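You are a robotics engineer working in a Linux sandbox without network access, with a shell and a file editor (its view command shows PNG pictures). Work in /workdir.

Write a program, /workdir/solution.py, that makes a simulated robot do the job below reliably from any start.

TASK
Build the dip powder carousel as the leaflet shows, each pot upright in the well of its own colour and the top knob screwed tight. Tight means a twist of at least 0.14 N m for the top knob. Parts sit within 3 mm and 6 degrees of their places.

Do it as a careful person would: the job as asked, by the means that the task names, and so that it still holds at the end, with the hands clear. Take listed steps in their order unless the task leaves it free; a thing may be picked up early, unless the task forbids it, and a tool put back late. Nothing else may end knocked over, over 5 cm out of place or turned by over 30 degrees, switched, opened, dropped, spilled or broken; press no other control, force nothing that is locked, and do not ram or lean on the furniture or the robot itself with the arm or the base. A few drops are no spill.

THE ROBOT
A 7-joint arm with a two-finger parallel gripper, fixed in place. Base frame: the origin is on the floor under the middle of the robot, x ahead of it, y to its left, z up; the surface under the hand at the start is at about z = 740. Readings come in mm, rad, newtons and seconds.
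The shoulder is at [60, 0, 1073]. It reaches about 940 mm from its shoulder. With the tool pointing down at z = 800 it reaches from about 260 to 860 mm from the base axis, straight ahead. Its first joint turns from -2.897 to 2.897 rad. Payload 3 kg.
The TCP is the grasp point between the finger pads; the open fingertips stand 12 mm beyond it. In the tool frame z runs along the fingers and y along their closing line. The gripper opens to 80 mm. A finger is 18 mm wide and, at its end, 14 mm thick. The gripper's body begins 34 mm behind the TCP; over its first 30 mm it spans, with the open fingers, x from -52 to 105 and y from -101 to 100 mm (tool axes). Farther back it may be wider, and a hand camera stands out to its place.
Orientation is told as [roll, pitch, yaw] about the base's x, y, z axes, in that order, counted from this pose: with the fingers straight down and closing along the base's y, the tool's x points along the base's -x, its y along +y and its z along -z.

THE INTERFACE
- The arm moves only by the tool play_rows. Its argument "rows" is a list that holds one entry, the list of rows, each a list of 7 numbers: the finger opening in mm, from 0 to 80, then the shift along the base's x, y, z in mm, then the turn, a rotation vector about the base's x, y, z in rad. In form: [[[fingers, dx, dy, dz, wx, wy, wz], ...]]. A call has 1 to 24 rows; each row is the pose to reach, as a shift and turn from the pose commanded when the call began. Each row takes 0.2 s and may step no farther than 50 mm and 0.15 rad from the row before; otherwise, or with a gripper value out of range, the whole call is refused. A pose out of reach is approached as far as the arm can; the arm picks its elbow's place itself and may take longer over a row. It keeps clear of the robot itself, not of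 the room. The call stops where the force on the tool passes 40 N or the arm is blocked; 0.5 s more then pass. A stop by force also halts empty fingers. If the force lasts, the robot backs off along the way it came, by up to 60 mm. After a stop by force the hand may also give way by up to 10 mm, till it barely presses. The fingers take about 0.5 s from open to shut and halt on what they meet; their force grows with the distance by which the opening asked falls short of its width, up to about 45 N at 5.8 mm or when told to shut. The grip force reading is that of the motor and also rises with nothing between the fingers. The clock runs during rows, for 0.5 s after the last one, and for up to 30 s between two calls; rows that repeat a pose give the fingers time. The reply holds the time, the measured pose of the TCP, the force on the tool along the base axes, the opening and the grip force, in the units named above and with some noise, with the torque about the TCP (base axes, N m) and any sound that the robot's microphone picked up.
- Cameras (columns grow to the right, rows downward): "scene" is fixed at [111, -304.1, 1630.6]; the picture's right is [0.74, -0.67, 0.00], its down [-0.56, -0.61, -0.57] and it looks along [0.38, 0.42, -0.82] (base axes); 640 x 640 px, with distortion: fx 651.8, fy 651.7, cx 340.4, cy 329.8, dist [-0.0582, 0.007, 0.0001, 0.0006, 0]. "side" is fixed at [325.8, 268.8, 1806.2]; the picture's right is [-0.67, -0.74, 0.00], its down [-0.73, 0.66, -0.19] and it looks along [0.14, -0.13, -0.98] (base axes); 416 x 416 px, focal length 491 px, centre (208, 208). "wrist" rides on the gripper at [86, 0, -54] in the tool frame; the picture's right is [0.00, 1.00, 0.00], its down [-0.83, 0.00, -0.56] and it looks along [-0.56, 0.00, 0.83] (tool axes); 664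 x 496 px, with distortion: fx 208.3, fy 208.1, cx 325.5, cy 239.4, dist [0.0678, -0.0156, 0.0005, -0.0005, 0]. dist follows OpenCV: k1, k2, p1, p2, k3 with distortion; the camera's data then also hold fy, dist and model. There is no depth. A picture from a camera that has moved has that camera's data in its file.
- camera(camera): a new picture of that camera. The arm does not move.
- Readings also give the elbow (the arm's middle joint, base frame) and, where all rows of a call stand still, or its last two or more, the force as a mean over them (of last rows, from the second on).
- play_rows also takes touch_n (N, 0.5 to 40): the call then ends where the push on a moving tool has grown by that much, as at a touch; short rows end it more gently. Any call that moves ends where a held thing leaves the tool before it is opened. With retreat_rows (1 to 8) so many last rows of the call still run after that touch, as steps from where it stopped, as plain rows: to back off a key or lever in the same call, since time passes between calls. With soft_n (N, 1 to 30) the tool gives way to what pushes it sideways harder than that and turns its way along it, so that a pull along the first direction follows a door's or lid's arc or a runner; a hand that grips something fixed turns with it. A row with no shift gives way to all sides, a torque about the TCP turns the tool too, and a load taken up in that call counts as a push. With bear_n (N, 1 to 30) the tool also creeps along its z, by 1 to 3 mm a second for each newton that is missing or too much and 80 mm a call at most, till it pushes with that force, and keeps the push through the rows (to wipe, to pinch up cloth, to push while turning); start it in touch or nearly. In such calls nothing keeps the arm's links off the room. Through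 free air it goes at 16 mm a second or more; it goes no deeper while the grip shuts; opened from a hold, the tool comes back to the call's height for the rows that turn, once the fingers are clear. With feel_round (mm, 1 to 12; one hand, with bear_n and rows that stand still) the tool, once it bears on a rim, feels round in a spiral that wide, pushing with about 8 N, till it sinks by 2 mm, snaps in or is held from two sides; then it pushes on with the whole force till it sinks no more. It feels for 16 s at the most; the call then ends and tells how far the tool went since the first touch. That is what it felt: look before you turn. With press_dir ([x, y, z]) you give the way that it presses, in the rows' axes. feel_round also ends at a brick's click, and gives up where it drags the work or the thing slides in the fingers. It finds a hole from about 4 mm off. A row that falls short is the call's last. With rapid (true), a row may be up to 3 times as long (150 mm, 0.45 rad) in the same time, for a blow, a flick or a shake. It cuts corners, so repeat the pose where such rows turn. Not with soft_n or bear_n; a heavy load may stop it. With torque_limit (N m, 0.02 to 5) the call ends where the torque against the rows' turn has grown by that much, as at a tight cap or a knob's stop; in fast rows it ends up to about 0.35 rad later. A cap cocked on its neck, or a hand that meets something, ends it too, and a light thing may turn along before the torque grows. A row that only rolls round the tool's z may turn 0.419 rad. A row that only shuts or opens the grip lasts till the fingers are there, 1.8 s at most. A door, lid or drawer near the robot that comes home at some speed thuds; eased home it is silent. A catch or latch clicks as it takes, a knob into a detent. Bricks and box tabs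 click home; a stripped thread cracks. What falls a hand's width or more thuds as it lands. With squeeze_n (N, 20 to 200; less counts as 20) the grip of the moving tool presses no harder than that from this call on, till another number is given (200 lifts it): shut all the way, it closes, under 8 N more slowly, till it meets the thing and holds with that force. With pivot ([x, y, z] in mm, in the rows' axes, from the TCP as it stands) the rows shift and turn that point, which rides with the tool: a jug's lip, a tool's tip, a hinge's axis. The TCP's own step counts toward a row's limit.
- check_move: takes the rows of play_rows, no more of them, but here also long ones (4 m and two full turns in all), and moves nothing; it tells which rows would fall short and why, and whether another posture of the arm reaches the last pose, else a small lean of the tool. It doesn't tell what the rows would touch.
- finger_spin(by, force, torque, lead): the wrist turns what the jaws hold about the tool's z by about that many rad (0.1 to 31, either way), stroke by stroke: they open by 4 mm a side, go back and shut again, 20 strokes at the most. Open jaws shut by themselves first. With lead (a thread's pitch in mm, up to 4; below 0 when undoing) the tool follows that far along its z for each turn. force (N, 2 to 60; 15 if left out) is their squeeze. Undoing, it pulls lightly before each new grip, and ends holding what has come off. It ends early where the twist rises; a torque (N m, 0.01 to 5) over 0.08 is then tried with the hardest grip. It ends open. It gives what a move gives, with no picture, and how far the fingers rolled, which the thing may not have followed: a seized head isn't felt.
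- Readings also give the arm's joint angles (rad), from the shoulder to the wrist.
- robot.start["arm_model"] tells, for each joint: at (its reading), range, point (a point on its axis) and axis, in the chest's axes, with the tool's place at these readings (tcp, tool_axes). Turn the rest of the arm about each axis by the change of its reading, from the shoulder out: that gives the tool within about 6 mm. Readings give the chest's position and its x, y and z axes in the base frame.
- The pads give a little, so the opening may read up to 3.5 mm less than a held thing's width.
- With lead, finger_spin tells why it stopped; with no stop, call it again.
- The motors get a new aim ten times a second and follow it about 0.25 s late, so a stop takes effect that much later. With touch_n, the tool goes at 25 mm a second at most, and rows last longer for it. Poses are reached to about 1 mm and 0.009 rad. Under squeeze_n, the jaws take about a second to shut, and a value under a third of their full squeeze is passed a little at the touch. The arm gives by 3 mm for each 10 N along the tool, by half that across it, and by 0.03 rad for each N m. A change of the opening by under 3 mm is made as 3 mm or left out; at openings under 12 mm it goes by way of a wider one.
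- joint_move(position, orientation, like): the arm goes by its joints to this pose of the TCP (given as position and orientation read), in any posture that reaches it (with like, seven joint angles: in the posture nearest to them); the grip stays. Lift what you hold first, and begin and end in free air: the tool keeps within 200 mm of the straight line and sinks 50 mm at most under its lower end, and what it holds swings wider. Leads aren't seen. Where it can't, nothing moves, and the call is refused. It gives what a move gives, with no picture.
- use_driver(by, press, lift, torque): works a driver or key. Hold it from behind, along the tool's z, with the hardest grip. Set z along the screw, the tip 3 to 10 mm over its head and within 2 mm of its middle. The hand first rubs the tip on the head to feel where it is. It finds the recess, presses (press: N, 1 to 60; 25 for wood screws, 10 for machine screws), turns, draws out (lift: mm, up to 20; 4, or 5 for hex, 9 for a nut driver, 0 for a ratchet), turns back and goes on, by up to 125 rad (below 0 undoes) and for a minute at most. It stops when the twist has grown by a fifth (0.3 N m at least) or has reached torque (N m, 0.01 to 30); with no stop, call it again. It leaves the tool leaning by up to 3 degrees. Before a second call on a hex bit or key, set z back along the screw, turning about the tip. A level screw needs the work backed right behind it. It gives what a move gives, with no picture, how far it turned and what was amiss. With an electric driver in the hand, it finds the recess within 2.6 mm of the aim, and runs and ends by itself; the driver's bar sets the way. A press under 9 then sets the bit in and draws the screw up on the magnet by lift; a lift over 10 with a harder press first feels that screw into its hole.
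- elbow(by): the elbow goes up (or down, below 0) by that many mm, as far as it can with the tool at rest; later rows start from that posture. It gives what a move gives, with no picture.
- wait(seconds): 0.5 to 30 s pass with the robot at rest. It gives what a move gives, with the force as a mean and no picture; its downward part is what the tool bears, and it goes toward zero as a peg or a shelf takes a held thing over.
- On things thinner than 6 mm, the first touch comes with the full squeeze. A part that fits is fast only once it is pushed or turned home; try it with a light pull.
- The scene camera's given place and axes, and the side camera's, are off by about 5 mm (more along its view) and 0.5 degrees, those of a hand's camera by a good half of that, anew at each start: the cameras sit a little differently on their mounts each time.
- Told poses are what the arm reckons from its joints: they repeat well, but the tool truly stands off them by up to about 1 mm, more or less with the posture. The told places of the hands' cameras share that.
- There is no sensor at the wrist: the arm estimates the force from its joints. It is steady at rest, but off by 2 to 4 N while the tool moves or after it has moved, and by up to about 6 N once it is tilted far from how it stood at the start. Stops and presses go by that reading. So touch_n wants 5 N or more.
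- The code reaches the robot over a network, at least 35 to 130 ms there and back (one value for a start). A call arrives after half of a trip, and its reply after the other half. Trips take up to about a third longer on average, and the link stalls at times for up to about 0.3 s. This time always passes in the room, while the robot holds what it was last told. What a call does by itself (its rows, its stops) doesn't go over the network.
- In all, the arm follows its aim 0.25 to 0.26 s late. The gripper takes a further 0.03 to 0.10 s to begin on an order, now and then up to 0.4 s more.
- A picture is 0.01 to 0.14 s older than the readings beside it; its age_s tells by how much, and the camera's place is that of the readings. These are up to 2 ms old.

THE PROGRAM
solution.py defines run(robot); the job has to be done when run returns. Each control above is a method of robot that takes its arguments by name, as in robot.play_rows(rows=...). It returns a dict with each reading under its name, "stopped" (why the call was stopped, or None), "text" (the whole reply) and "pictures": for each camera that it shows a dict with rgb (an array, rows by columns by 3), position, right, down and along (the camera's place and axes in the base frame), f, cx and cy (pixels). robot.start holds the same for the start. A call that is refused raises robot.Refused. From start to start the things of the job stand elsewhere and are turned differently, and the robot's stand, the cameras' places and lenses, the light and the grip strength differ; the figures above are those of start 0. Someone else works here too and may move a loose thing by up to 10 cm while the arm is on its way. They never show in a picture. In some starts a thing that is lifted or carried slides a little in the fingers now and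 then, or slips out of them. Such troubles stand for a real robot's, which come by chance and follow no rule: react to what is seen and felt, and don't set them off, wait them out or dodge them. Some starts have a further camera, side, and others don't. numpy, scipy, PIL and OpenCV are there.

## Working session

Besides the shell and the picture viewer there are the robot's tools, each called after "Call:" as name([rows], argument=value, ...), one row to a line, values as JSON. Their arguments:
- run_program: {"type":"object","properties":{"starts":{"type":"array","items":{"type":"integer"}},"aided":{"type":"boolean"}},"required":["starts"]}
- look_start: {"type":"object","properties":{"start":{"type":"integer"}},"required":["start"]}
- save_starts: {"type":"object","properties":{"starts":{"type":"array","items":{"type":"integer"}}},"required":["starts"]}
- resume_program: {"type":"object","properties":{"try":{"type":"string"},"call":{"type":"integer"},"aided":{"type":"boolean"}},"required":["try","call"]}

Start 0 reads:
clock: 0.0
position: [273.8, 488.4, 1076.8]
orientation: [0.0, 0.0, 0.0]
contact_force: [0.0, 0.0, 0.0]
wrist_torque: [0.0, 0.0, 0.0]
gripper_width: 79.9
grip_force: 0.0
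joint angles: [1.15, -0.047, 0.009, 2.11, 0.002, 1.079, 1.157]
elbow: [87.0, 62.2, 1391.9]
chest position: [-0.1, -0.0, 1072.9]
chest axes: [[1.0, 0.0, 0.0], [0.0, 1.0, 0.0], [0.0, 0.0, 1.0]]
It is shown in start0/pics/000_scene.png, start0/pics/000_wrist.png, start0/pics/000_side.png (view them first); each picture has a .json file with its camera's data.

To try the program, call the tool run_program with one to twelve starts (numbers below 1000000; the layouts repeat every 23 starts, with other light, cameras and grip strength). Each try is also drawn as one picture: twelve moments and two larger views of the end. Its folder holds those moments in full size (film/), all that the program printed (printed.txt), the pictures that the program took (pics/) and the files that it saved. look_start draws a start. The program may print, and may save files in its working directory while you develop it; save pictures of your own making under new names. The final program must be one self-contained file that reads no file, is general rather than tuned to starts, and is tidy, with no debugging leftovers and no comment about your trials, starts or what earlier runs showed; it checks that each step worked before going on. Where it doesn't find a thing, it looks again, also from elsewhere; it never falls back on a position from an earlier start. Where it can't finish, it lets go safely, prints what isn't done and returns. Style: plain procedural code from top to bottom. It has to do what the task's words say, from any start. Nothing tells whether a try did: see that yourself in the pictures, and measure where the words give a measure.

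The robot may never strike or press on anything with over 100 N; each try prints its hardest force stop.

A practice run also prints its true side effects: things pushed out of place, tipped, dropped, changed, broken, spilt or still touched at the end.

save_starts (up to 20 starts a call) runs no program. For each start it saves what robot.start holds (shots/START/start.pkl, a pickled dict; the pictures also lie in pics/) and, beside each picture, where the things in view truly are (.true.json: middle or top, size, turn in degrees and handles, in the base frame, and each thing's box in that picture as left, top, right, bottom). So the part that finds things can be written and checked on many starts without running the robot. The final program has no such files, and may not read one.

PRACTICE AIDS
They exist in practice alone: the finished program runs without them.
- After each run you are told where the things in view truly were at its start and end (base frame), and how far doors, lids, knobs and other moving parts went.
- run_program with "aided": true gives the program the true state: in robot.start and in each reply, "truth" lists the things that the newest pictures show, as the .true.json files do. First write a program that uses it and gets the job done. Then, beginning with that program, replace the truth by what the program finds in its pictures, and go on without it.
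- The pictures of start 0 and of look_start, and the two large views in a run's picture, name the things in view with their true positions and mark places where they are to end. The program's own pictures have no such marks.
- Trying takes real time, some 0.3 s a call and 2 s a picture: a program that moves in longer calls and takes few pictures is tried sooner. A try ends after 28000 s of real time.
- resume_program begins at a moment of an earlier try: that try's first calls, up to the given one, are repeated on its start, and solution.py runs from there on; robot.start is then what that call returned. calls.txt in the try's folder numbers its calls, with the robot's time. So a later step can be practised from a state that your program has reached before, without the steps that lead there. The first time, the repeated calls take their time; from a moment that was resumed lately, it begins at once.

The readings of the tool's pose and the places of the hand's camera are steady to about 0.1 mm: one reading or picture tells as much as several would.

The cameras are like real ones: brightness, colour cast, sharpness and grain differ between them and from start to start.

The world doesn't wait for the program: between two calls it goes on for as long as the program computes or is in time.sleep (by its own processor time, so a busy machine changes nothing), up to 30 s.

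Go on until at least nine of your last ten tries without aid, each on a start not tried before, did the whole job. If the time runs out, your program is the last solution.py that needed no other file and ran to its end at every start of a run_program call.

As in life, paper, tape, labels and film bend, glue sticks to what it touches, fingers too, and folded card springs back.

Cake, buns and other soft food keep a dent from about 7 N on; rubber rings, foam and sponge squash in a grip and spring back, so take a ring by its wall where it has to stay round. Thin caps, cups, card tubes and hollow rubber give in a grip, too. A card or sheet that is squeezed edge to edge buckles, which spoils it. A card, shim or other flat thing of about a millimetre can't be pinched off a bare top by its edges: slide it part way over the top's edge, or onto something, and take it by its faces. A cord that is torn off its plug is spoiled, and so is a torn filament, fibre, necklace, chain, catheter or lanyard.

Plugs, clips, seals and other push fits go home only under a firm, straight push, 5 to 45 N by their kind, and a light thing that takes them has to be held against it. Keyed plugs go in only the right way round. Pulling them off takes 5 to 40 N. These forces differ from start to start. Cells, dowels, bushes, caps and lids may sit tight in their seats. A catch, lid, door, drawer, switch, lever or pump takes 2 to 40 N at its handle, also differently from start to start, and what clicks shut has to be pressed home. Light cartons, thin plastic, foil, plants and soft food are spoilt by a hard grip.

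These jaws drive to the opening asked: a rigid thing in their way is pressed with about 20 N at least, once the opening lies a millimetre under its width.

```bash
cd /workdir; ls -laR . | head -50; cat start0/pics/*.json; nproc; python3 --version
```

```text
.:
total 16
drwxr-xr-x  4 agent agent 4096 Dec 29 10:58 .
drwxr-xr-x 22 root  root  4096 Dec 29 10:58 ..
drwxr-xr-x  2 agent agent 4096 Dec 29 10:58 pics
drwxr-xr-x  3 agent agent 4096 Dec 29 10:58 start0

./pics:
total 8
drwxr-xr-x 2 agent agent 4096 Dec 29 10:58 .
drwxr-xr-x 4 agent agent 4096 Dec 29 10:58 ..

./start0:
total 12
drwxr-xr-x 3 agent agent 4096 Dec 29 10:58 .
drwxr-xr-x 4 agent agent 4096 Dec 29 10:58 ..
drwxr-xr-x 2 agent agent 4096 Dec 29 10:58 pics

./start0/pics:
total 1204
drwxr-xr-x 2 agent agent   4096 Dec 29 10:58 .
drwxr-xr-x 3 agent agent   4096 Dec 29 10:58 ..
-rw-r--r-- 1 agent agent    274 Jan  1  1970 000_scene.json
-rw-r--r-- 1 agent agent 527243 Jan  1  1970 000_scene.png
-rw-r--r-- 1 agent agent    196 Jan  1  1970 000_side.json
-rw-r--r-- 1 agent agent 283536 Jan  1  1970 000_side.png
-rw-r--r-- 1 agent agent    270 Jan  1  1970 000_wrist.json
-rw-r--r-- 1 agent agent 396335 Jan  1  1970 000_wrist.png
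{"position": [111.0, -304.1, 1630.6], "right": [0.7384, -0.6743, 0.0], "down": [-0.5558, -0.6086, -0.5663], "along": [0.3819, 0.4182, -0.8242], "f": 651.8, "cx": 340.4, "cy": 329.8, "fy": 651.7, "dist": [-0.0582, 0.007, 0.0001, 0.0006, 0], "model": "radial", "age_s": 0.087}{"position": [325.8, 268.8, 1806.2], "right": [-0.6734, -0.7393, 0.0], "down": [-0.7256, 0.6609, -0.1915], "along": [0.1416, -0.129, -0.9815], "f": 490.9, "cx": 208.0, "cy": 208.0, "age_s": 0.084}{"position": [187.4, 488.5, 1131.4], "right": [-0.0008, 1.0, 0.0007], "down": [0.8278, 0.0002, 0.561], "along": [0.561, 0.0011, -0.8278], "f": 208.3, "cx": 325.5, "cy": 239.4, "fy": 208.1, "dist": [0.0678, -0.0156, 0.0005, -0.0005, 0], "model": "radial", "age_s": 0.027}2
Python 3.13.15
```

View /workdir/start0/pics/000_scene.png

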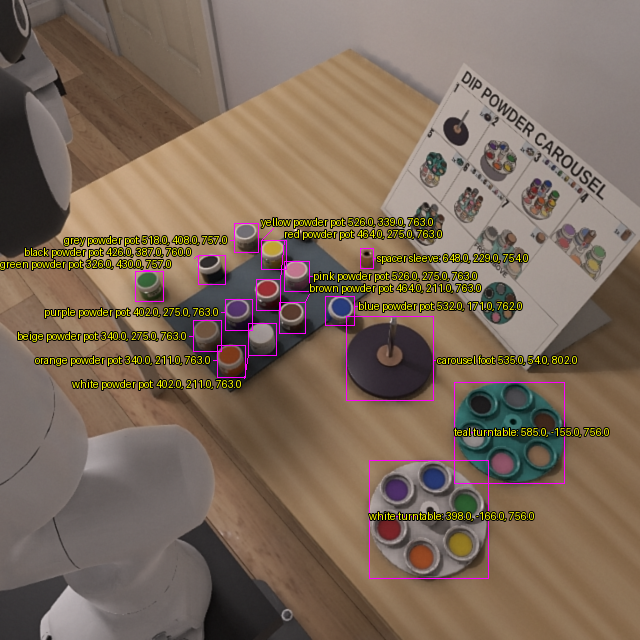

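View /workdir/start0/pics/000_wrist.png

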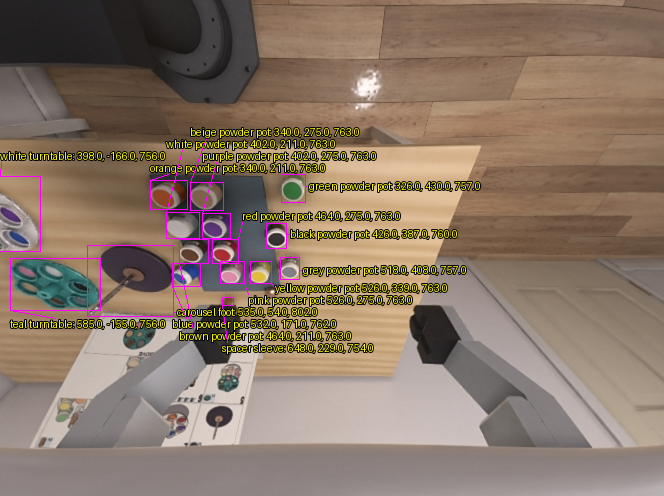

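View /workdir/start0/pics/000_side.png

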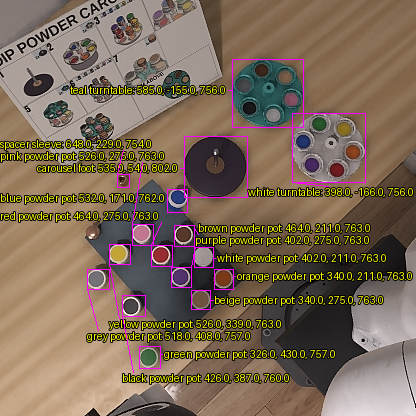

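Call:
save_starts(starts=[0,1,2,3,4,5,6,7,8,9,10,11])

```text
shots/0: start.pkl, pics/000_scene.true.json, pics/000_wrist.true.json, pics/000_side.true.json
shots/1: start.pkl, pics/000_scene.true.json, pics/000_wrist.true.json, pics/000_side.true.json
shots/2: start.pkl, pics/000_scene.true.json, pics/000_wrist.true.json, pics/000_side.true.json
shots/3: start.pkl, pics/000_scene.true.json, pics/000_wrist.true.json, pics/000_side.true.json
shots/4: start.pkl, pics/000_scene.true.json, pics/000_wrist.true.json, pics/000_side.true.json
shots/5: start.pkl, pics/000_scene.true.json, pics/000_wrist.true.json, pics/000_side.true.json
shots/6: start.pkl, pics/000_scene.true.json, pics/000_wrist.true.json, pics/000_side.true.json
shots/7: start.pkl, pics/000_scene.true.json, pics/000_wrist.true.json, pics/000_side.true.json
shots/8: start.pkl, pics/000_scene.true.json, pics/000_wrist.true.json, pics/000_side.true.json
shots/9: start.pkl, pics/000_scene.true.json, pics/000_wrist.true.json, pics/000_side.true.json
shots/10: start.pkl, pics/000_scene.true.json, pics/000_wrist.true.json, pics/000_side.true.json
shots/11: start.pkl, pics/000_scene.true.json, pics/000_wrist.true.json, pics/000_side.true.json
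```

```bash
cd /workdir; ls shots/0 shots/0/pics; cat shots/0/pics/000_scene.true.json; echo; cat shots/0/pics/000_side.true.json | head -c 1500; python3 -c "
import pickle
d=pickle.load(open('shots/0/start.pkl','rb'))
for k,v in d.items():
    if k=='pictures':
        for c,p in v.items():
            print(c,{a:(b if a!='rgb' else b.shape) for a,b in p.items()})
    else: print(k,repr(v))
"
```

```text
shots/0:
pics
start.pkl

shots/0/pics:
000_scene.json
000_scene.png
000_scene.true.json
000_side.json
000_side.png
000_side.true.json
000_wrist.json
000_wrist.png
000_wrist.true.json
{"time_s": 0.0, "things": [{"name": "carousel foot", "centre": [535.0, 54.0, 802.0], "size": [140.0, 140.0, 124.0], "yaw": -79.0, "tilt": 0, "foot_top_z": [740.0, 864.0], "box": [346, 316, 433, 400]}, {"name": "red powder pot", "centre": [464.0, 275.0, 763.0], "size": [40.0, 40.0, 34.0], "yaw": -90.0, "tilt": 0, "foot_top_z": [746.0, 780.0], "box": [256, 279, 280, 310]}, {"name": "orange powder pot", "centre": [340.0, 211.0, 763.0], "size": [40.0, 40.0, 34.0], "yaw": -90.0, "tilt": 0, "foot_top_z": [746.0, 780.0], "box": [217, 345, 245, 377]}, {"name": "yellow powder pot", "centre": [526.0, 339.0, 763.0], "size": [40.0, 40.0, 34.0], "yaw": -90.0, "tilt": 0, "foot_top_z": [746.0, 780.0], "box": [261, 240, 286, 269]}, {"name": "green powder pot", "centre": [326.0, 430.0, 757.0], "size": [40.0, 40.0, 34.0], "yaw": -1.0, "tilt": 0, "foot_top_z": [740.0, 774.0], "box": [135, 271, 163, 301]}, {"name": "blue powder pot", "centre": [532.0, 171.0, 762.0], "size": [40.0, 40.0, 34.0], "yaw": -1.0, "tilt": 18, "foot_top_z": [739.0, 784.0], "box": [325, 296, 354, 325]}, {"name": "purple powder pot", "centre": [402.0, 275.0, 763.0], "size": [40.0, 40.0, 34.0], "yaw": -90.0, "tilt": 0, "foot_top_z": [746.0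, 780.0], "box": [225, 299, 252, 330]}, {"name": "white turntable", "centre": [398.0, -166.0, 756.0], "size": [164.0, 164.0, 32.0], "yaw": -85.0, "tilt": 0, "foot_top_z": [740.0, 772.0], "box": [369, 460, 488, 578]}, {"name": "white powder pot", "centre": [402.0, 211.0, 763.0], "size": [40.0, 40.0, 34.0], "yaw": -90.0, "tilt": 0, "foot_top_z": [746.0, 780.0], "box": [248, 323, 276, 355]}, {"name": "pink powder pot", "centre": [526.0, 275.0, 763.0], "size": [40.0, 40.0, 34.0], "yaw": -90.0, "tilt": 0, "foot_top_z": [746.0, 780.0], "box": [284, 261, 309, 291]}, {"name": "beige powder pot", "centre": [340.0, 275.0, 763.0], "size": [40.0, 40.0, 34.0], "yaw": -90.0, "tilt": 0, "foot_top_z": [746.0, 780.0], "box": [193, 320, 221, 351]}, {"name": "brown powder pot", "centre": [464.0, 211.0, 763.0], "size": [40.0, 40.0, 34.0], "yaw": -90.0, "tilt": 0, "foot_top_z": [746.0, 780.0], "box": [279, 302, 305, 333]}, {"name": "grey powder pot", "centre": [518.0, 408.0, 757.0], "size": [40.0, 40.0, 34.0], "yaw": -92.0, "tilt": 0, "foot_top_z": [740.0, 774.0], "box": [234, 223, 258, 252]}, {"name": "black powder pot", "centre": [426.0, 387.0, 760.0], "size": [40.0, 40.0, 34.0], "yaw": 148.0, "tilt": 12, "foot_top_z": [738.0, 783.0], "box": [198, 255, 225, 284]}, {"name": "teal turntable", "centre": [585.0, -155.0, 756.0], "size": [164.0, 164.0, 32.0], "yaw": -90.0, "tilt": 0, "foot_top_z": [740.0, 772.0], "box": [454, 382, 564, 483]}, {"name": "spacer sleeve", "centre": [648.0, 229.0, 754.0], "size": [22.0, 22.0, 28.0], "yaw": 51.0, "tilt": 0, "foot_top_z": [740.0, 768.0], "box": [360, 248, 373, 268]}]}
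{"time_s": 0.0, "things": [{"name": "carousel foot", "centre": [535.0, 54.0, 802.0], "size": [140.0, 140.0, 124.0], "yaw": -79.0, "tilt": 0, "foot_top_z": [740.0, 864.0], "box": [184, 136, 247, 197]}, {"name": "red powder pot", "centre": [464.0, 275.0, 763.0], "size": [40.0, 40.0, 34.0], "yaw": -90.0, "tilt": 0, "foot_top_z": [746.0, 780.0], "box": [151, 245, 172, 266]}, {"name": "orange powder pot", "centre": [340.0, 211.0, 763.0], "size": [40.0, 40.0, 34.0], "yaw": -90.0, "tilt": 0, "foot_top_z": [746.0, 780.0], "box": [214, 269, 233, 289]}, {"name": "yellow powder pot", "centre": [526.0, 339.0, 763.0], "size": [40.0, 40.0, 34.0], "yaw": -90.0, "tilt": 0, "foot_top_z": [746.0, 780.0], "box": [109, 244, 130, 264]}, {"name": "green powder pot", "centre": [326.0, 430.0, 757.0], "size": [40.0, 40.0, 34.0], "yaw": -1.0, "tilt": 0, "foot_top_z": [740.0, 774.0], "box": [139, 346, 160, 368]}, {"name": "blue powder pot", "centre": [532.0, 171.0, 762.0], "size": [40.0, 40.0, 34.0], "yaw": -1.0, "tilt": 18, "foot_top_z": [739.0, 784.0], "box": [167, 189, 187, 212]}, {"name": "purple powder pot", "centre": [402.0, 275.0, 763.0], "size": [40.0, 40.0, 34.0], "yaw": -90.0, "tilt": 0, "foot_top_z": [746.0, 780.0], "box": [171, 267, 191, 287]}, {"name": "white turntable", "centre": [398.0, -166.0, 756.0], "size": [164.0, 164.0, 32.0], "yaw": -85.0, "tilt": 0, "foot_top_z": [740.0, 772.0], "box": [292, 113, 365, 182]}, {"name": "white powder pot", "centre": [402.0, 211.0, 763.0], "size": [40stopped None
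text 'clock: 0.0\nposition: [273.8, 488.4, 1076.8]\norientation: [0.0, 0.0, 0.0]\ncontact_force: [0.0, 0.0, 0.0]\nwrist_torque: [0.0, 0.0, 0.0]\ngripper_width: 79.9\ngrip_force: 0.0\njoint angles: [1.15, -0.047, 0.009, 2.11, 0.002, 1.079, 1.157]\nelbow: [87.0, 62.2, 1391.9]\nchest position: [-0.1, -0.0, 1072.9]\nchest axes: [[1.0, 0.0, 0.0], [0.0, 1.0, 0.0], [0.0, 0.0, 1.0]]'
clock 0.0
position [273.8, 488.4, 1076.8]
orientation [0.0, 0.0, 0.0]
contact_force [0.0, 0.0, 0.0]
wrist_torque [0.0, 0.0, 0.0]
gripper_width 79.9
grip_force 0.0
joint angles [1.15, -0.047, 0.009, 2.11, 0.002, 1.079, 1.157]
elbow [87.0, 62.2, 1391.9]
chest position [-0.1, -0.0, 1072.9]
chest axes [[1.0, 0.0, 0.0], [0.0, 1.0, 0.0], [0.0, 0.0, 1.0]]
scene {'position': array([ 111. , -304.1, 1630.6]), 'right': array([ 0.7384, -0.6743,  0.    ]), 'down': array([-0.5558, -0.6086, -0.5663]), 'along': array([ 0.3819,  0.4182, -0.8242]), 'f': 651.8, 'cx': 340.4, 'cy': 329.8, 'fy': 651.7, 'dist': array([-0.0582,  0.007 ,  0.0001,  0.0006,  0.    ]), 'model': 'radial', 'age_s': 0.087, 'rgb': (640, 640, 3)}
wrist {'position': array([ 187.4,  488.5, 1131.4]), 'right': array([-8.e-04,  1.e+00,  7.e-04]), 'down': array([8.278e-01, 2.000e-04, 5.610e-01]), 'along': array([ 0.561 ,  0.0011, -0.8278]), 'f': 208.3, 'cx': 325.5, 'cy': 239.4, 'fy': 208.1, 'dist': array([ 0.0678, -0.0156,  0.0005, -0.0005,  0.    ]), 'model': 'radial', 'age_s': 0.027, 'rgb': (496, 664, 3)}
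side {'position': array([ 325.8,  268.8, 1806.2]), 'right': array([-0.6734, -0.7393,  0.    ]), 'down': array([-0.7256,  0.6609, -0.1915]), 'along': array([ 0.1416, -0.129 , -0.9815]), 'f': 490.9, 'cx': 208.0, 'cy': 208.0, 'age_s': 0.084, 'rgb': (416, 416, 3)}
arm_model {'at': [1.14965, -0.04643, 0.00803, 2.10958, 0.00105, 1.07914, 1.15715], 'range': [[-2.86234, 2.86234], [-1.72788, 1.72788], [-2.86234, 2.86234], [0.10472, 3.03687], [-2.86234, 2.86234], [-0.57596, 3.12414], [-3.64774, 2.07694]], 'point': [[60.0, 0.0, 0.0], [60.0, 0.0, 0.0], [54.0, -13.4, 315.7], [87.1, 62.1, 319.5], [238.6, 407.7, 210.6], [238.6, 407.7, 210.6], [273.9, 488.2, 103.6]], 'axis': [[0.0, 0.0, 1.0], [-0.9126, 0.4089, 0.0], [-0.019, -0.0424, 0.9989], [-0.9159, 0.4015, -0.0004], [0.3539, 0.807, -0.4728], [-0.9157, 0.4019, 0.0006], [-0.0008, -0.0005, -1.0]], 'slides': [False, False, False, False, False, False, False], 'tcp': [273.8, 488.2, 3.6], 'tool_axes': [[-1.0, -0.0001, 0.0008], [-0.0001, 1.0, -0.0005], [-0.0008, -0.0005, -1.0]]}
```

View /workdir/shots/0/pics/000_scene.png

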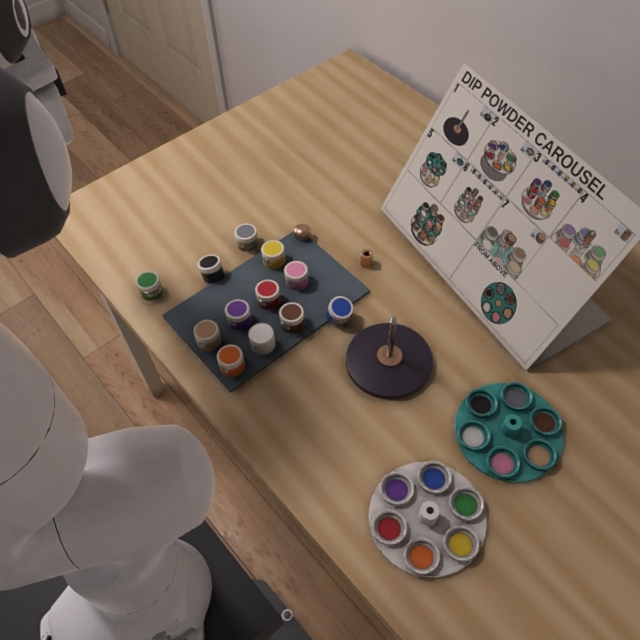

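```bash
cd /workdir; mkdir -p tmp; python3 -c "
from PIL import Image
import glob
for g in range(3):
    W=Image.new('RGB',(1280,1280))
    for i in range(4):
        s=g*4+i
        im=Image.open(f'shots/{s}/pics/000_scene.png'); print(s,im.size)
        W.paste(im,((i%2)*640,(i//2)*640))
    W.save(f'tmp/m{g}.png')
"
python3 - <<'E'
import json,pickle
for s in range(12):
    d=pickle.load(open(f'/workdir/shots/{s}/start.pkl','rb'))
    print('==',s,d['position'],d['orientation'],d['chest position'], list(d['pictures']), d['pictures']['scene']['position'], d['pictures']['scene']['f'],d['pictures']['wrist']['f'])
    T={}
    for c in d['pictures']:
        for t in json.load(open(f'/workdir/shots/{s}/pics/000_{c}.true.json'))['things']:
            T[t['name']]=t
    for n,t in sorted(T.items()): print('   ',n,t['centre'],t['size'],t['yaw'],t['tilt'],t['foot_top_z'], {k:v for k,v in t.items() if k not in ('name','centre','size','yaw','tilt','foot_top_z','box')})
E
```

```text
0 (640, 640)
1 (640, 640)
2 (640, 640)
3 (640, 640)
4 (640, 640)
5 (640, 640)
6 (640, 640)
7 (640, 640)
8 (640, 640)
9 (640, 640)
10 (640, 640)
11 (640, 640)
== 0 [273.8, 488.4, 1076.8] [0.0, 0.0, 0.0] [-0.1, -0.0, 1072.9] ['scene', 'wrist', 'side'] [ 111.  -304.1 1630.6] 651.8 208.3
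    beige powder pot [340.0, 275.0, 763.0] [40.0, 40.0, 34.0] -90.0 0 [746.0, 780.0] {}
    black powder pot [426.0, 387.0, 760.0] [40.0, 40.0, 34.0] 148.0 12 [738.0, 783.0] {}
    blue powder pot [532.0, 171.0, 762.0] [40.0, 40.0, 34.0] -1.0 18 [739.0, 784.0] {}
    brown powder pot [464.0, 211.0, 763.0] [40.0, 40.0, 34.0] -90.0 0 [746.0, 780.0] {}
    carousel foot [535.0, 54.0, 802.0] [140.0, 140.0, 124.0] -79.0 0 [740.0, 864.0] {}
    green powder pot [326.0, 430.0, 757.0] [40.0, 40.0, 34.0] -1.0 0 [740.0, 774.0] {}
    grey powder pot [518.0, 408.0, 757.0] [40.0, 40.0, 34.0] -92.0 0 [740.0, 774.0] {}
    orange powder pot [340.0, 211.0, 763.0] [40.0, 40.0, 34.0] -90.0 0 [746.0, 780.0] {}
    pink powder pot [526.0, 275.0, 763.0] [40.0, 40.0, 34.0] -90.0 0 [746.0, 780.0] {}
    purple powder pot [402.0, 275.0, 763.0] [40.0, 40.0, 34.0] -90.0 0 [746.0, 780.0] {}
    red powder pot [464.0, 275.0, 763.0] [40.0, 40.0, 34.0] -90.0 0 [746.0, 780.0] {}
    spacer sleeve [648.0, 229.0, 754.0] [22.0, 22.0, 28.0] 51.0 0 [740.0, 768.0] {}
    teal turntable [585.0, -155.0, 756.0] [164.0, 164.0, 32.0] -90.0 0 [740.0, 772.0] {}
    white powder pot [402.0, 211.0, 763.0] [40.0, 40.0, 34.0] -90.0 0 [746.0, 780.0] {}
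    white turntable [398.0, -166.0, 756.0] [164.0, 164.0, 32.0] -85.0 0 [740.0, 772.0] {}
    yellow powder pot [526.0, 339.0, 763.0] [40.0, 40.0, 34.0] -90.0 0 [746.0, 780.0] {}
== 1 [378.4, 121.6, 1081.5] [0.0, 0.0, 0.0] [-0.1, -0.0, 1073.0] ['scene', 'wrist', 'side'] [-223.5  900.4 1361.4] 599.4 208.3
    beige powder pot [223.0, 470.0, 763.0] [40.0, 40.0, 34.0] -45.0 0 [746.0, 780.0] {}
    black powder pot [243.0, 615.0, 763.0] [40.0, 40.0, 34.0] 51.0 0 [746.0, 780.0] {}
    blue powder pot [434.0, 547.0, 763.0] [40.0, 40.0, 34.0] 122.0 0 [746.0, 780.0] {}
    brown powder pot [339.0, 529.0, 763.0] [40.0, 40.0, 34.0] -81.0 0 [746.0, 780.0] {}
    carousel foot [560.0, 465.0, 802.0] [140.0, 140.0, 124.0] -123.0 0 [740.0, 864.0] {}
    green powder pot [177.0, 515.0, 763.0] [40.0, 40.0, 34.0] -45.0 0 [746.0, 780.0] {}
    grey powder pot [205.0, 700.0, 757.0] [40.0, 40.0, 34.0] 33.0 0 [740.0, 774.0] {}
    orange powder pot [268.0, 425.0, 763.0] [40.0, 40.0, 34.0] -45.0 0 [746.0, 780.0] {}
    pink powder pot [354.0, 602.0, 763.0] [40.0, 40.0, 34.0] -45.0 0 [746.0, 780.0] {}
    purple powder pot [267.0, 514.0, 763.0] [40.0, 40.0, 34.0] -45.0 0 [746.0, 780.0] {}
    red powder pot [293.0, 576.0, 763.0] [40.0, 40.0, 34.0] 113.0 0 [746.0, 780.0] {}
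    spacer sleeve [333.0, 706.0, 760.0] [22.0, 22.0, 28.0] -139.0 0 [746.0, 774.0] {}
    teal turntable [702.0, 322.0, 756.0] [164.0, 164.0, 32.0] -45.0 0 [740.0, 772.0] {}
    white powder pot [347.0, 438.0, 761.0] [40.0, 40.0, 34.0] -159.0 13 [738.0, 783.0] {}
    white turntable [531.0, 235.0, 756.0] [164.0, 164.0, 32.0] -46.0 0 [740.0, 772.0] {}
    yellow powder pot [148.0, 627.0, 757.0] [40.0, 40.0, 34.0] -146.0 0 [740.0, 774.0] {}
== 2 [-118.4, 470.8, 1053.6] [0.0, 0.002, 0.0] [-0.1, 0.1, 1072.9] ['scene', 'wrist', 'side'] [-187.4  423.9 1690.1] 801.8 208.3
    beige powder pot [187.0, 506.0, 763.0] [40.0, 40.0, 34.0] -45.0 0 [746.0, 780.0] {}
    black powder pot [230.0, 639.0, 763.0] [40.0, 40.0, 34.0] -45.0 0 [746.0, 780.0] {}
    blue powder pot [364.0, 592.0, 763.0] [40.0, 40.0, 34.0] -45.0 0 [746.0, 780.0] {}
    brown powder pot [320.0, 548.0, 763.0] [40.0, 40.0, 34.0] -45.0 0 [746.0, 780.0] {}
    carousel foot [490.0, 515.0, 802.0] [140.0, 140.0, 124.0] 19.0 0 [740.0, 864.0] {}
    green powder pot [179.0, 598.0, 763.0] [40.0, 40.0, 34.0] 124.0 0 [746.0, 780.0] {}
    grey powder pot [241.0, 716.0, 761.0] [40.0, 40.0, 34.0] 58.0 12 [739.0, 782.0] {}
    orange powder pot [233.0, 460.0, 763.0] [40.0, 40.0, 34.0] -45.0 0 [746.0, 780.0] {}
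    pink powder pot [319.0, 637.0, 763.0] [40.0, 40.0, 34.0] -45.0 0 [746.0, 780.0] {}
    purple powder pot [231.0, 549.0, 763.0] [40.0, 40.0, 34.0] -45.0 0 [746.0, 780.0] {}
    red powder pot [275.0, 593.0, 763.0] [40.0, 40.0, 34.0] -45.0 0 [746.0, 780.0] {}
    spacer sleeve [461.0, 696.0, 754.0] [22.0, 22.0, 28.0] 146.0 0 [740.0, 768.0] {}
    teal turntable [670.0, 365.0, 756.0] [164.0, 164.0, 32.0] -49.0 0 [740.0, 772.0] {}
    white powder pot [276.0, 504.0, 763.0] [40.0, 40.0, 34.0] -45.0 0 [746.0, 780.0] {}
    white turntable [547.0, 219.0, 756.0] [164.0, 164.0, 32.0] -42.0 0 [740.0, 772.0] {}
    yellow powder pot [59.0, 619.0, 757.0] [40.0, 40.0, 34.0] -7.0 0 [740.0, 774.0] {}
== 3 [-4.6, 449.0, 1013.4] [0.002, -0.002, 0.0] [-0.0, -0.1, 1073.0] ['scene', 'wrist', 'side'] [ 691.6 -187.9 1651.1] 636.9 208.3
    beige powder pot [223.0, 400.0, 763.0] [40.0, 40.0, 34.0] -45.0 0 [746.0, 780.0] {}
    black powder pot [265.0, 532.0, 763.0] [40.0, 40.0, 34.0] -45.0 0 [746.0, 780.0] {}
    blue powder pot [400.0, 486.0, 763.0] [40.0, 40.0, 34.0] -45.0 0 [746.0, 780.0] {}
    brown powder pot [441.0, 521.0, 763.0] [40.0, 40.0, 34.0] -134.0 0 [746.0, 780.0] {}
    carousel foot [531.0, 397.0, 802.0] [140.0, 140.0, 124.0] 141.0 0 [740.0, 864.0] {}
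    green powder pot [179.0, 469.0, 763.0] [40.0, 40.0, 34.0] -15.0 0 [746.0, 780.0] {}
    grey powder pot [104.0, 518.0, 757.0] [40.0, 40.0, 34.0] -162.0 0 [740.0, 774.0] {}
    orange powder pot [268.0, 354.0, 763.0] [40.0, 40.0, 34.0] -45.0 0 [746.0, 780.0] {}
    pink powder pot [346.0, 543.0, 763.0] [40.0, 40.0, 34.0] 53.0 0 [746.0, 780.0] {}
    purple powder pot [267.0, 443.0, 763.0] [40.0, 40.0, 34.0] -45.0 0 [746.0, 780.0] {}
    red powder pot [310.0, 487.0, 763.0] [40.0, 40.0, 34.0] -45.0 0 [746.0, 780.0] {}
    spacer sleeve [420.0, 696.0, 754.0] [22.0, 22.0, 28.0] 7.0 0 [740.0, 768.0] {}
    teal turntable [723.0, 247.0, 756.0] [164.0, 164.0, 32.0] -41.0 0 [740.0, 772.0] {}
    white powder pot [352.0, 381.0, 762.0] [40.0, 40.0, 34.0] -162.0 17 [737.0, 786.0] {}
    white turntable [552.0, 147.0, 756.0] [164.0, 164.0, 32.0] -43.0 0 [740.0, 772.0] {}
    yellow powder pot [320.0, 629.0, 763.0] [40.0, 40.0, 34.0] -118.0 0 [746.0, 780.0] {}
== 4 [493.9, -87.6, 1034.5] [0.0, 0.0, 0.0] [0.0, 0.1, 1073.1] ['scene', 'wrist', 'side'] [ 110.5  671.7 1533.7] 727.2 208.3
    beige powder pot [330.0, 187.0, 763.0] [40.0, 40.0, 34.0] 177.0 0 [746.0, 780.0] {}
    black powder pot [464.0, 289.0, 763.0] [40.0, 40.0, 34.0] -90.0 0 [746.0, 780.0] {}
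    blue powder pot [526.0, 161.0, 763.0] [40.0, 40.0, 34.0] -90.0 0 [746.0, 780.0] {}
    brown powder pot [464.0, 161.0, 763.0] [40.0, 40.0, 34.0] -90.0 0 [746.0, 780.0] {}
    carousel foot [516.0, -9.0, 802.0] [140.0, 140.0, 124.0] -173.0 0 [740.0, 864.0] {}
    green powder pot [402.0, 296.0, 763.0] [40.0, 40.0, 34.0] -58.0 0 [746.0, 780.0] {}
    grey powder pot [349.0, 381.0, 757.0] [40.0, 40.0, 34.0] -80.0 0 [740.0, 774.0] {}
    orange powder pot [344.0, 128.0, 763.0] [40.0, 40.0, 34.0] 95.0 0 [746.0, 780.0] {}
    pink powder pot [526.0, 225.0, 763.0] [40.0, 40.0, 34.0] -90.0 0 [746.0, 780.0] {}
    purple powder pot [402.0, 225.0, 763.0] [40.0, 40.0, 34.0] -90.0 0 [746.0, 780.0] {}
    red powder pot [464.0, 225.0, 763.0] [40.0, 40.0, 34.0] -90.0 0 [746.0, 780.0] {}
    spacer sleeve [600.0, 239.0, 760.0] [22.0, 22.0, 28.0] 79.0 0 [746.0, 774.0] {}
    teal turntable [585.0, -205.0, 756.0] [164.0, 164.0, 32.0] -90.0 0 [740.0, 772.0] {}
    white powder pot [402.0, 161.0, 763.0] [40.0, 40.0, 34.0] -90.0 0 [746.0, 780.0] {}
    white turntable [392.0, -197.0, 756.0] [164.0, 164.0, 32.0] -83.0 0 [740.0, 772.0] {}
    yellow powder pot [586.0, 394.0, 757.0] [40.0, 40.0, 34.0] 74.0 0 [740.0, 774.0] {}
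== 5 [170.9, 423.4, 1008.3] [0.0, 0.0, 0.0] [-0.1, 0.0, 1073.0] ['scene', 'wrist', 'side'] [ 252.9 -336.9 1505.7] 665.1 208.3
    beige powder pot [117.0, 435.0, 763.0] [40.0, 40.0, 34.0] -45.0 0 [746.0, 780.0] {}
    black powder pot [101.0, 645.0, 757.0] [40.0, 40.0, 34.0] -130.0 0 [740.0, 774.0] {}
    blue powder pot [293.0, 521.0, 763.0] [40.0, 40.0, 34.0] -45.0 0 [746.0, 780.0] {}
    brown powder pot [250.0, 477.0, 763.0] [40.0, 40.0, 34.0] -45.0 0 [746.0, 780.0] {}
    carousel foot [383.0, 405.0, 802.0] [140.0, 140.0, 124.0] -73.0 0 [740.0, 864.0] {}
    green powder pot [104.0, 541.0, 763.0] [40.0, 40.0, 34.0] 104.0 0 [746.0, 780.0] {}
    grey powder pot [193.0, 709.0, 757.0] [40.0, 40.0, 34.0] 90.0 0 [740.0, 774.0] {}
    orange powder pot [162.0, 390.0, 763.0] [40.0, 40.0, 34.0] -45.0 0 [746.0, 780.0] {}
    pink powder pot [248.0, 566.0, 763.0] [40.0, 40.0, 34.0] -45.0 0 [746.0, 780.0] {}
    purple powder pot [161.0, 479.0, 763.0] [40.0, 40.0, 34.0] -45.0 0 [746.0, 780.0] {}
    red powder pot [204.0, 523.0, 763.0] [40.0, 40.0, 34.0] -45.0 0 [746.0, 780.0] {}
    spacer sleeve [364.0, 634.0, 754.0] [22.0, 22.0, 28.0] 130.0 0 [740.0, 768.0] {}
    teal turntable [594.0, 304.0, 756.0] [164.0, 164.0, 32.0] -45.0 0 [740.0, 772.0] {}
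    white powder pot [206.0, 433.0, 763.0] [40.0, 40.0, 34.0] -45.0 0 [746.0, 780.0] {}
    white turntable [462.0, 165.0, 756.0] [164.0, 164.0, 32.0] -36.0 0 [740.0, 772.0] {}
    yellow powder pot [22.0, 583.0, 757.0] [40.0, 40.0, 34.0] 150.0 0 [740.0, 774.0] {}
== 6 [147.8, 390.5, 1014.4] [0.0, 0.0, 0.0] [0.1, -0.0, 1073.1] ['scene', 'wrist', 'side'] [-314.   800.2 1554. ] 735.9 208.3
    beige powder pot [117.0, 576.0, 763.0] [40.0, 40.0, 34.0] -45.0 0 [746.0, 780.0] {}
    black powder pot [145.0, 755.0, 761.0] [40.0, 40.0, 34.0] 4.0 16 [737.0, 785.0] {}
    blue powder pot [293.0, 663.0, 763.0] [40.0, 40.0, 34.0] -45.0 0 [746.0, 780.0] {}
    brown powder pot [250.0, 619.0, 763.0] [40.0, 40.0, 34.0] -45.0 0 [746.0, 780.0] {}
    carousel foot [380.0, 522.0, 802.0] [140.0, 140.0, 124.0] -60.0 0 [740.0, 864.0] {}
    green powder pot [176.0, 839.0, 757.0] [40.0, 40.0, 34.0] -149.0 0 [740.0, 774.0] {}
    grey powder pot [115.0, 665.0, 763.0] [40.0, 40.0, 34.0] -45.0 0 [746.0, 780.0] {}
    orange powder pot [193.0, 494.0, 760.0] [40.0, 40.0, 34.0] -21.0 12 [738.0, 782.0] {}
    pink powder pot [248.0, 708.0, 763.0] [40.0, 40.0, 34.0] -45.0 0 [746.0, 780.0] {}
    purple powder pot [161.0, 620.0, 763.0] [40.0, 40.0, 34.0] -45.0 0 [746.0, 780.0] {}
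    red powder pot [204.0, 664.0, 763.0] [40.0, 40.0, 34.0] -45.0 0 [746.0, 780.0] {}
    spacer sleeve [226.0, 756.0, 760.0] [22.0, 22.0, 28.0] -135.0 0 [746.0, 774.0] {}
    teal turntable [596.0, 428.0, 756.0] [164.0, 164.0, 32.0] -51.0 0 [740.0, 772.0] {}
    white powder pot [206.0, 575.0, 763.0] [40.0, 40.0, 34.0] -45.0 0 [746.0, 780.0] {}
    white turntable [439.0, 319.0, 756.0] [164.0, 164.0, 32.0] -45.0 0 [740.0, 772.0] {}
    yellow powder pot [16.0, 713.0, 757.0] [40.0, 40.0, 34.0] -120.0 0 [740.0, 774.0] {}
== 7 [291.7, 364.5, 1025.3] [-0.002, 0.0, 0.001] [-0.1, 0.2, 1073.0] ['scene', 'wrist', 'side'] [-164.5  617.  1603. ] 772.7 208.3
    beige powder pot [171.0, 434.0, 763.0] [40.0, 40.0, 34.0] -93.0 0 [746.0, 780.0] {}
    black powder pot [230.0, 568.0, 763.0] [40.0, 40.0, 34.0] -45.0 0 [746.0, 780.0] {}
    blue powder pot [364.0, 521.0, 763.0] [40.0, 40.0, 34.0] -45.0 0 [746.0, 780.0] {}
    brown powder pot [320.0, 477.0, 763.0] [40.0, 40.0, 34.0] -45.0 0 [746.0, 780.0] {}
    carousel foot [456.0, 413.0, 802.0] [140.0, 140.0, 124.0] -56.0 0 [740.0, 864.0] {}
    green powder pot [150.0, 641.0, 757.0] [40.0, 40.0, 34.0] -77.0 0 [740.0, 774.0] {}
    grey powder pot [186.0, 524.0, 763.0] [40.0, 40.0, 34.0] -45.0 0 [746.0, 780.0] {}
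    orange powder pot [233.0, 390.0, 763.0] [40.0, 40.0, 34.0] -45.0 0 [746.0, 780.0] {}
    pink powder pot [319.0, 566.0, 763.0] [40.0, 40.0, 34.0] -45.0 0 [746.0, 780.0] {}
    purple powder pot [231.0, 479.0, 763.0] [40.0, 40.0, 34.0] -45.0 0 [746.0, 780.0] {}
    red powder pot [275.0, 523.0, 763.0] [40.0, 40.0, 34.0] -45.0 0 [746.0, 780.0] {}
    spacer sleeve [442.0, 627.0, 754.0] [22.0, 22.0, 28.0] -130.0 0 [740.0, 768.0] {}
    teal turntable [658.0, 309.0, 756.0] [164.0, 164.0, 32.0] -47.0 0 [740.0, 772.0] {}
    white powder pot [276.0, 433.0, 763.0] [40.0, 40.0, 34.0] -45.0 0 [746.0, 780.0] {}
    white turntable [544.0, 154.0, 756.0] [164.0, 164.0, 32.0] -40.0 0 [740.0, 772.0] {}
    yellow powder pot [268.0, 651.0, 763.0] [40.0, 40.0, 34.0] -180.0 0 [746.0, 780.0] {}
== 8 [405.7, 213.4, 988.2] [0.0, 0.0, 0.001] [-0.1, 0.1, 1072.8] ['scene', 'wrist', 'side'] [-305.6  511.  1530.7] 662.4 208.3
    beige powder pot [140.0, 532.0, 763.0] [40.0, 40.0, 34.0] 96.0 0 [746.0, 780.0] {}
    black powder pot [164.0, 747.0, 757.0] [40.0, 40.0, 34.0] 40.0 0 [740.0, 774.0] {}
    blue powder pot [337.0, 610.0, 763.0] [40.0, 40.0, 34.0] -48.0 0 [746.0, 780.0] {}
    brown powder pot [291.0, 569.0, 763.0] [40.0, 40.0, 34.0] -48.0 0 [746.0, 780.0] {}
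    carousel foot [416.0, 488.0, 802.0] [140.0, 140.0, 124.0] -57.0 0 [740.0, 864.0] {}
    green powder pot [145.0, 630.0, 763.0] [40.0, 40.0, 34.0] -94.0 0 [746.0, 780.0] {}
    grey powder pot [72.0, 704.0, 757.0] [40.0, 40.0, 34.0] 7.0 0 [740.0, 774.0] {}
    orange powder pot [199.0, 486.0, 763.0] [40.0, 40.0, 34.0] -48.0 0 [746.0, 780.0] {}
    pink powder pot [294.0, 658.0, 763.0] [40.0, 40.0, 34.0] -48.0 0 [746.0, 780.0] {}
    purple powder pot [202.0, 575.0, 763.0] [40.0, 40.0, 34.0] -48.0 0 [746.0, 780.0] {}
    red powder pot [248.0, 617.0, 763.0] [40.0, 40.0, 34.0] -48.0 0 [746.0, 780.0] {}
    spacer sleeve [303.0, 763.0, 760.0] [22.0, 22.0, 28.0] -167.0 0 [746.0, 774.0] {}
    teal turntable [621.0, 397.0, 756.0] [164.0, 164.0, 32.0] -48.0 0 [740.0, 772.0] {}
    white powder pot [245.0, 528.0, 763.0] [40.0, 40.0, 34.0] -48.0 0 [746.0, 780.0] {}
    white turntable [502.0, 254.0, 756.0] [164.0, 164.0, 32.0] -45.0 0 [740.0, 772.0] {}
    yellow powder pot [218.0, 808.0, 757.0] [40.0, 40.0, 34.0] 153.0 0 [740.0, 774.0] {}
== 9 [-52.2, 442.3, 1087.5] [0.0, -0.002, 0.0] [-0.3, -0.2, 1072.8] ['scene', 'wrist', 'side'] [-330.2  669.3 1468.2] 703.4 208.3
    beige powder pot [161.0, 536.0, 763.0] [40.0, 40.0, 34.0] 153.0 0 [746.0, 780.0] {}
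    black powder pot [131.0, 726.0, 757.0] [40.0, 40.0, 34.0] -70.0 0 [740.0, 774.0] {}
    blue powder pot [329.0, 627.0, 763.0] [40.0, 40.0, 34.0] -45.0 0 [746.0, 780.0] {}
    brown powder pot [285.0, 583.0, 763.0] [40.0, 40.0, 34.0] -45.0 0 [746.0, 780.0] {}
    carousel foot [460.0, 517.0, 802.0] [140.0, 140.0, 124.0] -142.0 0 [740.0, 864.0] {}
    green powder pot [202.0, 838.0, 757.0] [40.0, 40.0, 34.0] 79.0 0 [740.0, 774.0] {}
    grey powder pot [64.0, 687.0, 757.0] [40.0, 40.0, 34.0] 157.0 0 [740.0, 774.0] {}
    orange powder pot [227.0, 463.0, 761.0] [40.0, 40.0, 34.0] 41.0 14 [739.0, 783.0] {}
    pink powder pot [284.0, 672.0, 763.0] [40.0, 40.0, 34.0] -45.0 0 [746.0, 780.0] {}
    purple powder pot [196.0, 585.0, 763.0] [40.0, 40.0, 34.0] -45.0 0 [746.0, 780.0] {}
    red powder pot [240.0, 629.0, 763.0] [40.0, 40.0, 34.0] -45.0 0 [746.0, 780.0] {}
    spacer sleeve [248.0, 738.0, 760.0] [22.0, 22.0, 28.0] 37.0 0 [746.0, 774.0] {}
    teal turntable [629.0, 410.0, 756.0] [164.0, 164.0, 32.0] -45.0 0 [740.0, 772.0] {}
    white powder pot [241.0, 540.0, 763.0] [40.0, 40.0, 34.0] -45.0 0 [746.0, 780.0] {}
    white turntable [507.0, 251.0, 756.0] [164.0, 164.0, 32.0] -59.0 0 [740.0, 772.0] {}
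    yellow powder pot [165.0, 641.0, 763.0] [40.0, 40.0, 34.0] 137.0 0 [746.0, 780.0] {}
== 10 [409.1, 259.9, 1081.0] [-0.002, 0.001, 0.002] [0.1, 0.1, 1073.0] ['scene', 'wrist', 'side'] [ 204.5  836.5 1404.8] 685.1 208.3
    beige powder pot [390.0, 275.0, 763.0] [40.0, 40.0, 34.0] -90.0 0 [746.0, 780.0] {}
    black powder pot [514.0, 339.0, 763.0] [40.0, 40.0, 34.0] -90.0 0 [746.0, 780.0] {}
    blue powder pot [576.0, 211.0, 763.0] [40.0, 40.0, 34.0] -90.0 0 [746.0, 780.0] {}
    brown powder pot [514.0, 211.0, 763.0] [40.0, 40.0, 34.0] -90.0 0 [746.0, 780.0] {}
    carousel foot [555.0, 59.0, 802.0] [140.0, 140.0, 124.0] -117.0 0 [740.0, 864.0] {}
    green powder pot [409.0, 371.0, 763.0] [40.0, 40.0, 34.0] 64.0 0 [746.0, 780.0] {}
    grey powder pot [404.0, 448.0, 757.0] [40.0, 40.0, 34.0] -2.0 0 [740.0, 774.0] {}
    orange powder pot [390.0, 211.0, 763.0] [40.0, 40.0, 34.0] -90.0 0 [746.0, 780.0] {}
    pink powder pot [576.0, 275.0, 763.0] [40.0, 40.0, 34.0] -90.0 0 [746.0, 780.0] {}
    purple powder pot [452.0, 275.0, 763.0] [40.0, 40.0, 34.0] -90.0 0 [746.0, 780.0] {}
    red powder pot [514.0, 275.0, 763.0] [40.0, 40.0, 34.0] -90.0 0 [746.0, 780.0] {}
    spacer sleeve [700.0, 261.0, 754.0] [22.0, 22.0, 28.0] 170.0 0 [740.0, 768.0] {}
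    teal turntable [635.0, -139.0, 756.0] [164.0, 164.0, 32.0] -87.0 0 [740.0, 772.0] {}
    white powder pot [452.0, 211.0, 763.0] [40.0, 40.0, 34.0] -90.0 0 [746.0, 780.0] {}
    white turntable [440.0, -135.0, 756.0] [164.0, 164.0, 32.0] -90.0 0 [740.0, 772.0] {}
    yellow powder pot [622.0, 420.0, 757.0] [40.0, 40.0, 34.0] -156.0 0 [740.0, 774.0] {}
== 11 [184.5, 505.5, 1054.6] [0.0, 0.002, 0.0] [-0.0, -0.0, 1073.1] ['scene', 'wrist', 'side'] [ 188.3 -325.4 1443.5] 705.7 208.3
    beige powder pot [81.0, 470.0, 763.0] [40.0, 40.0, 34.0] -45.0 0 [746.0, 780.0] {}
    black powder pot [120.0, 636.0, 763.0] [40.0, 40.0, 34.0] 9.0 0 [746.0, 780.0] {}
    blue powder pot [258.0, 556.0, 763.0] [40.0, 40.0, 34.0] -45.0 0 [746.0, 780.0] {}
    brown powder pot [214.0, 513.0, 763.0] [40.0, 40.0, 34.0] -45.0 0 [746.0, 780.0] {}
    carousel foot [387.0, 490.0, 802.0] [140.0, 140.0, 124.0] 51.0 0 [740.0, 864.0] {}
    green powder pot [36.0, 515.0, 763.0] [40.0, 40.0, 34.0] -45.0 0 [746.0, 780.0] {}
    grey powder pot [80.0, 559.0, 763.0] [40.0, 40.0, 34.0] -45.0 0 [746.0, 780.0] {}
    orange powder pot [139.0, 415.0, 763.0] [40.0, 40.0, 34.0] 103.0 0 [746.0, 780.0] {}
    pink powder pot [213.0, 602.0, 763.0] [40.0, 40.0, 34.0] -45.0 0 [746.0, 780.0] {}
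    purple powder pot [125.0, 514.0, 763.0] [40.0, 40.0, 34.0] -45.0 0 [746.0, 780.0] {}
    red powder pot [169.0, 558.0, 763.0] [40.0, 40.0, 34.0] -45.0 0 [746.0, 780.0] {}
    spacer sleeve [339.0, 654.0, 754.0] [22.0, 22.0, 28.0] 43.0 0 [740.0, 768.0] {}
    teal turntable [551.0, 343.0, 756.0] [164.0, 164.0, 32.0] -43.0 0 [740.0, 772.0] {}
    white powder pot [170.0, 469.0, 763.0] [40.0, 40.0, 34.0] -45.0 0 [746.0, 780.0] {}
    white turntable [421.0, 192.0, 756.0] [164.0, 164.0, 32.0] -148.0 0 [740.0, 772.0] {}
    yellow powder pot [24.0, 620.0, 757.0] [40.0, 40.0, 34.0] 149.0 0 [740.0, 774.0] {}
```

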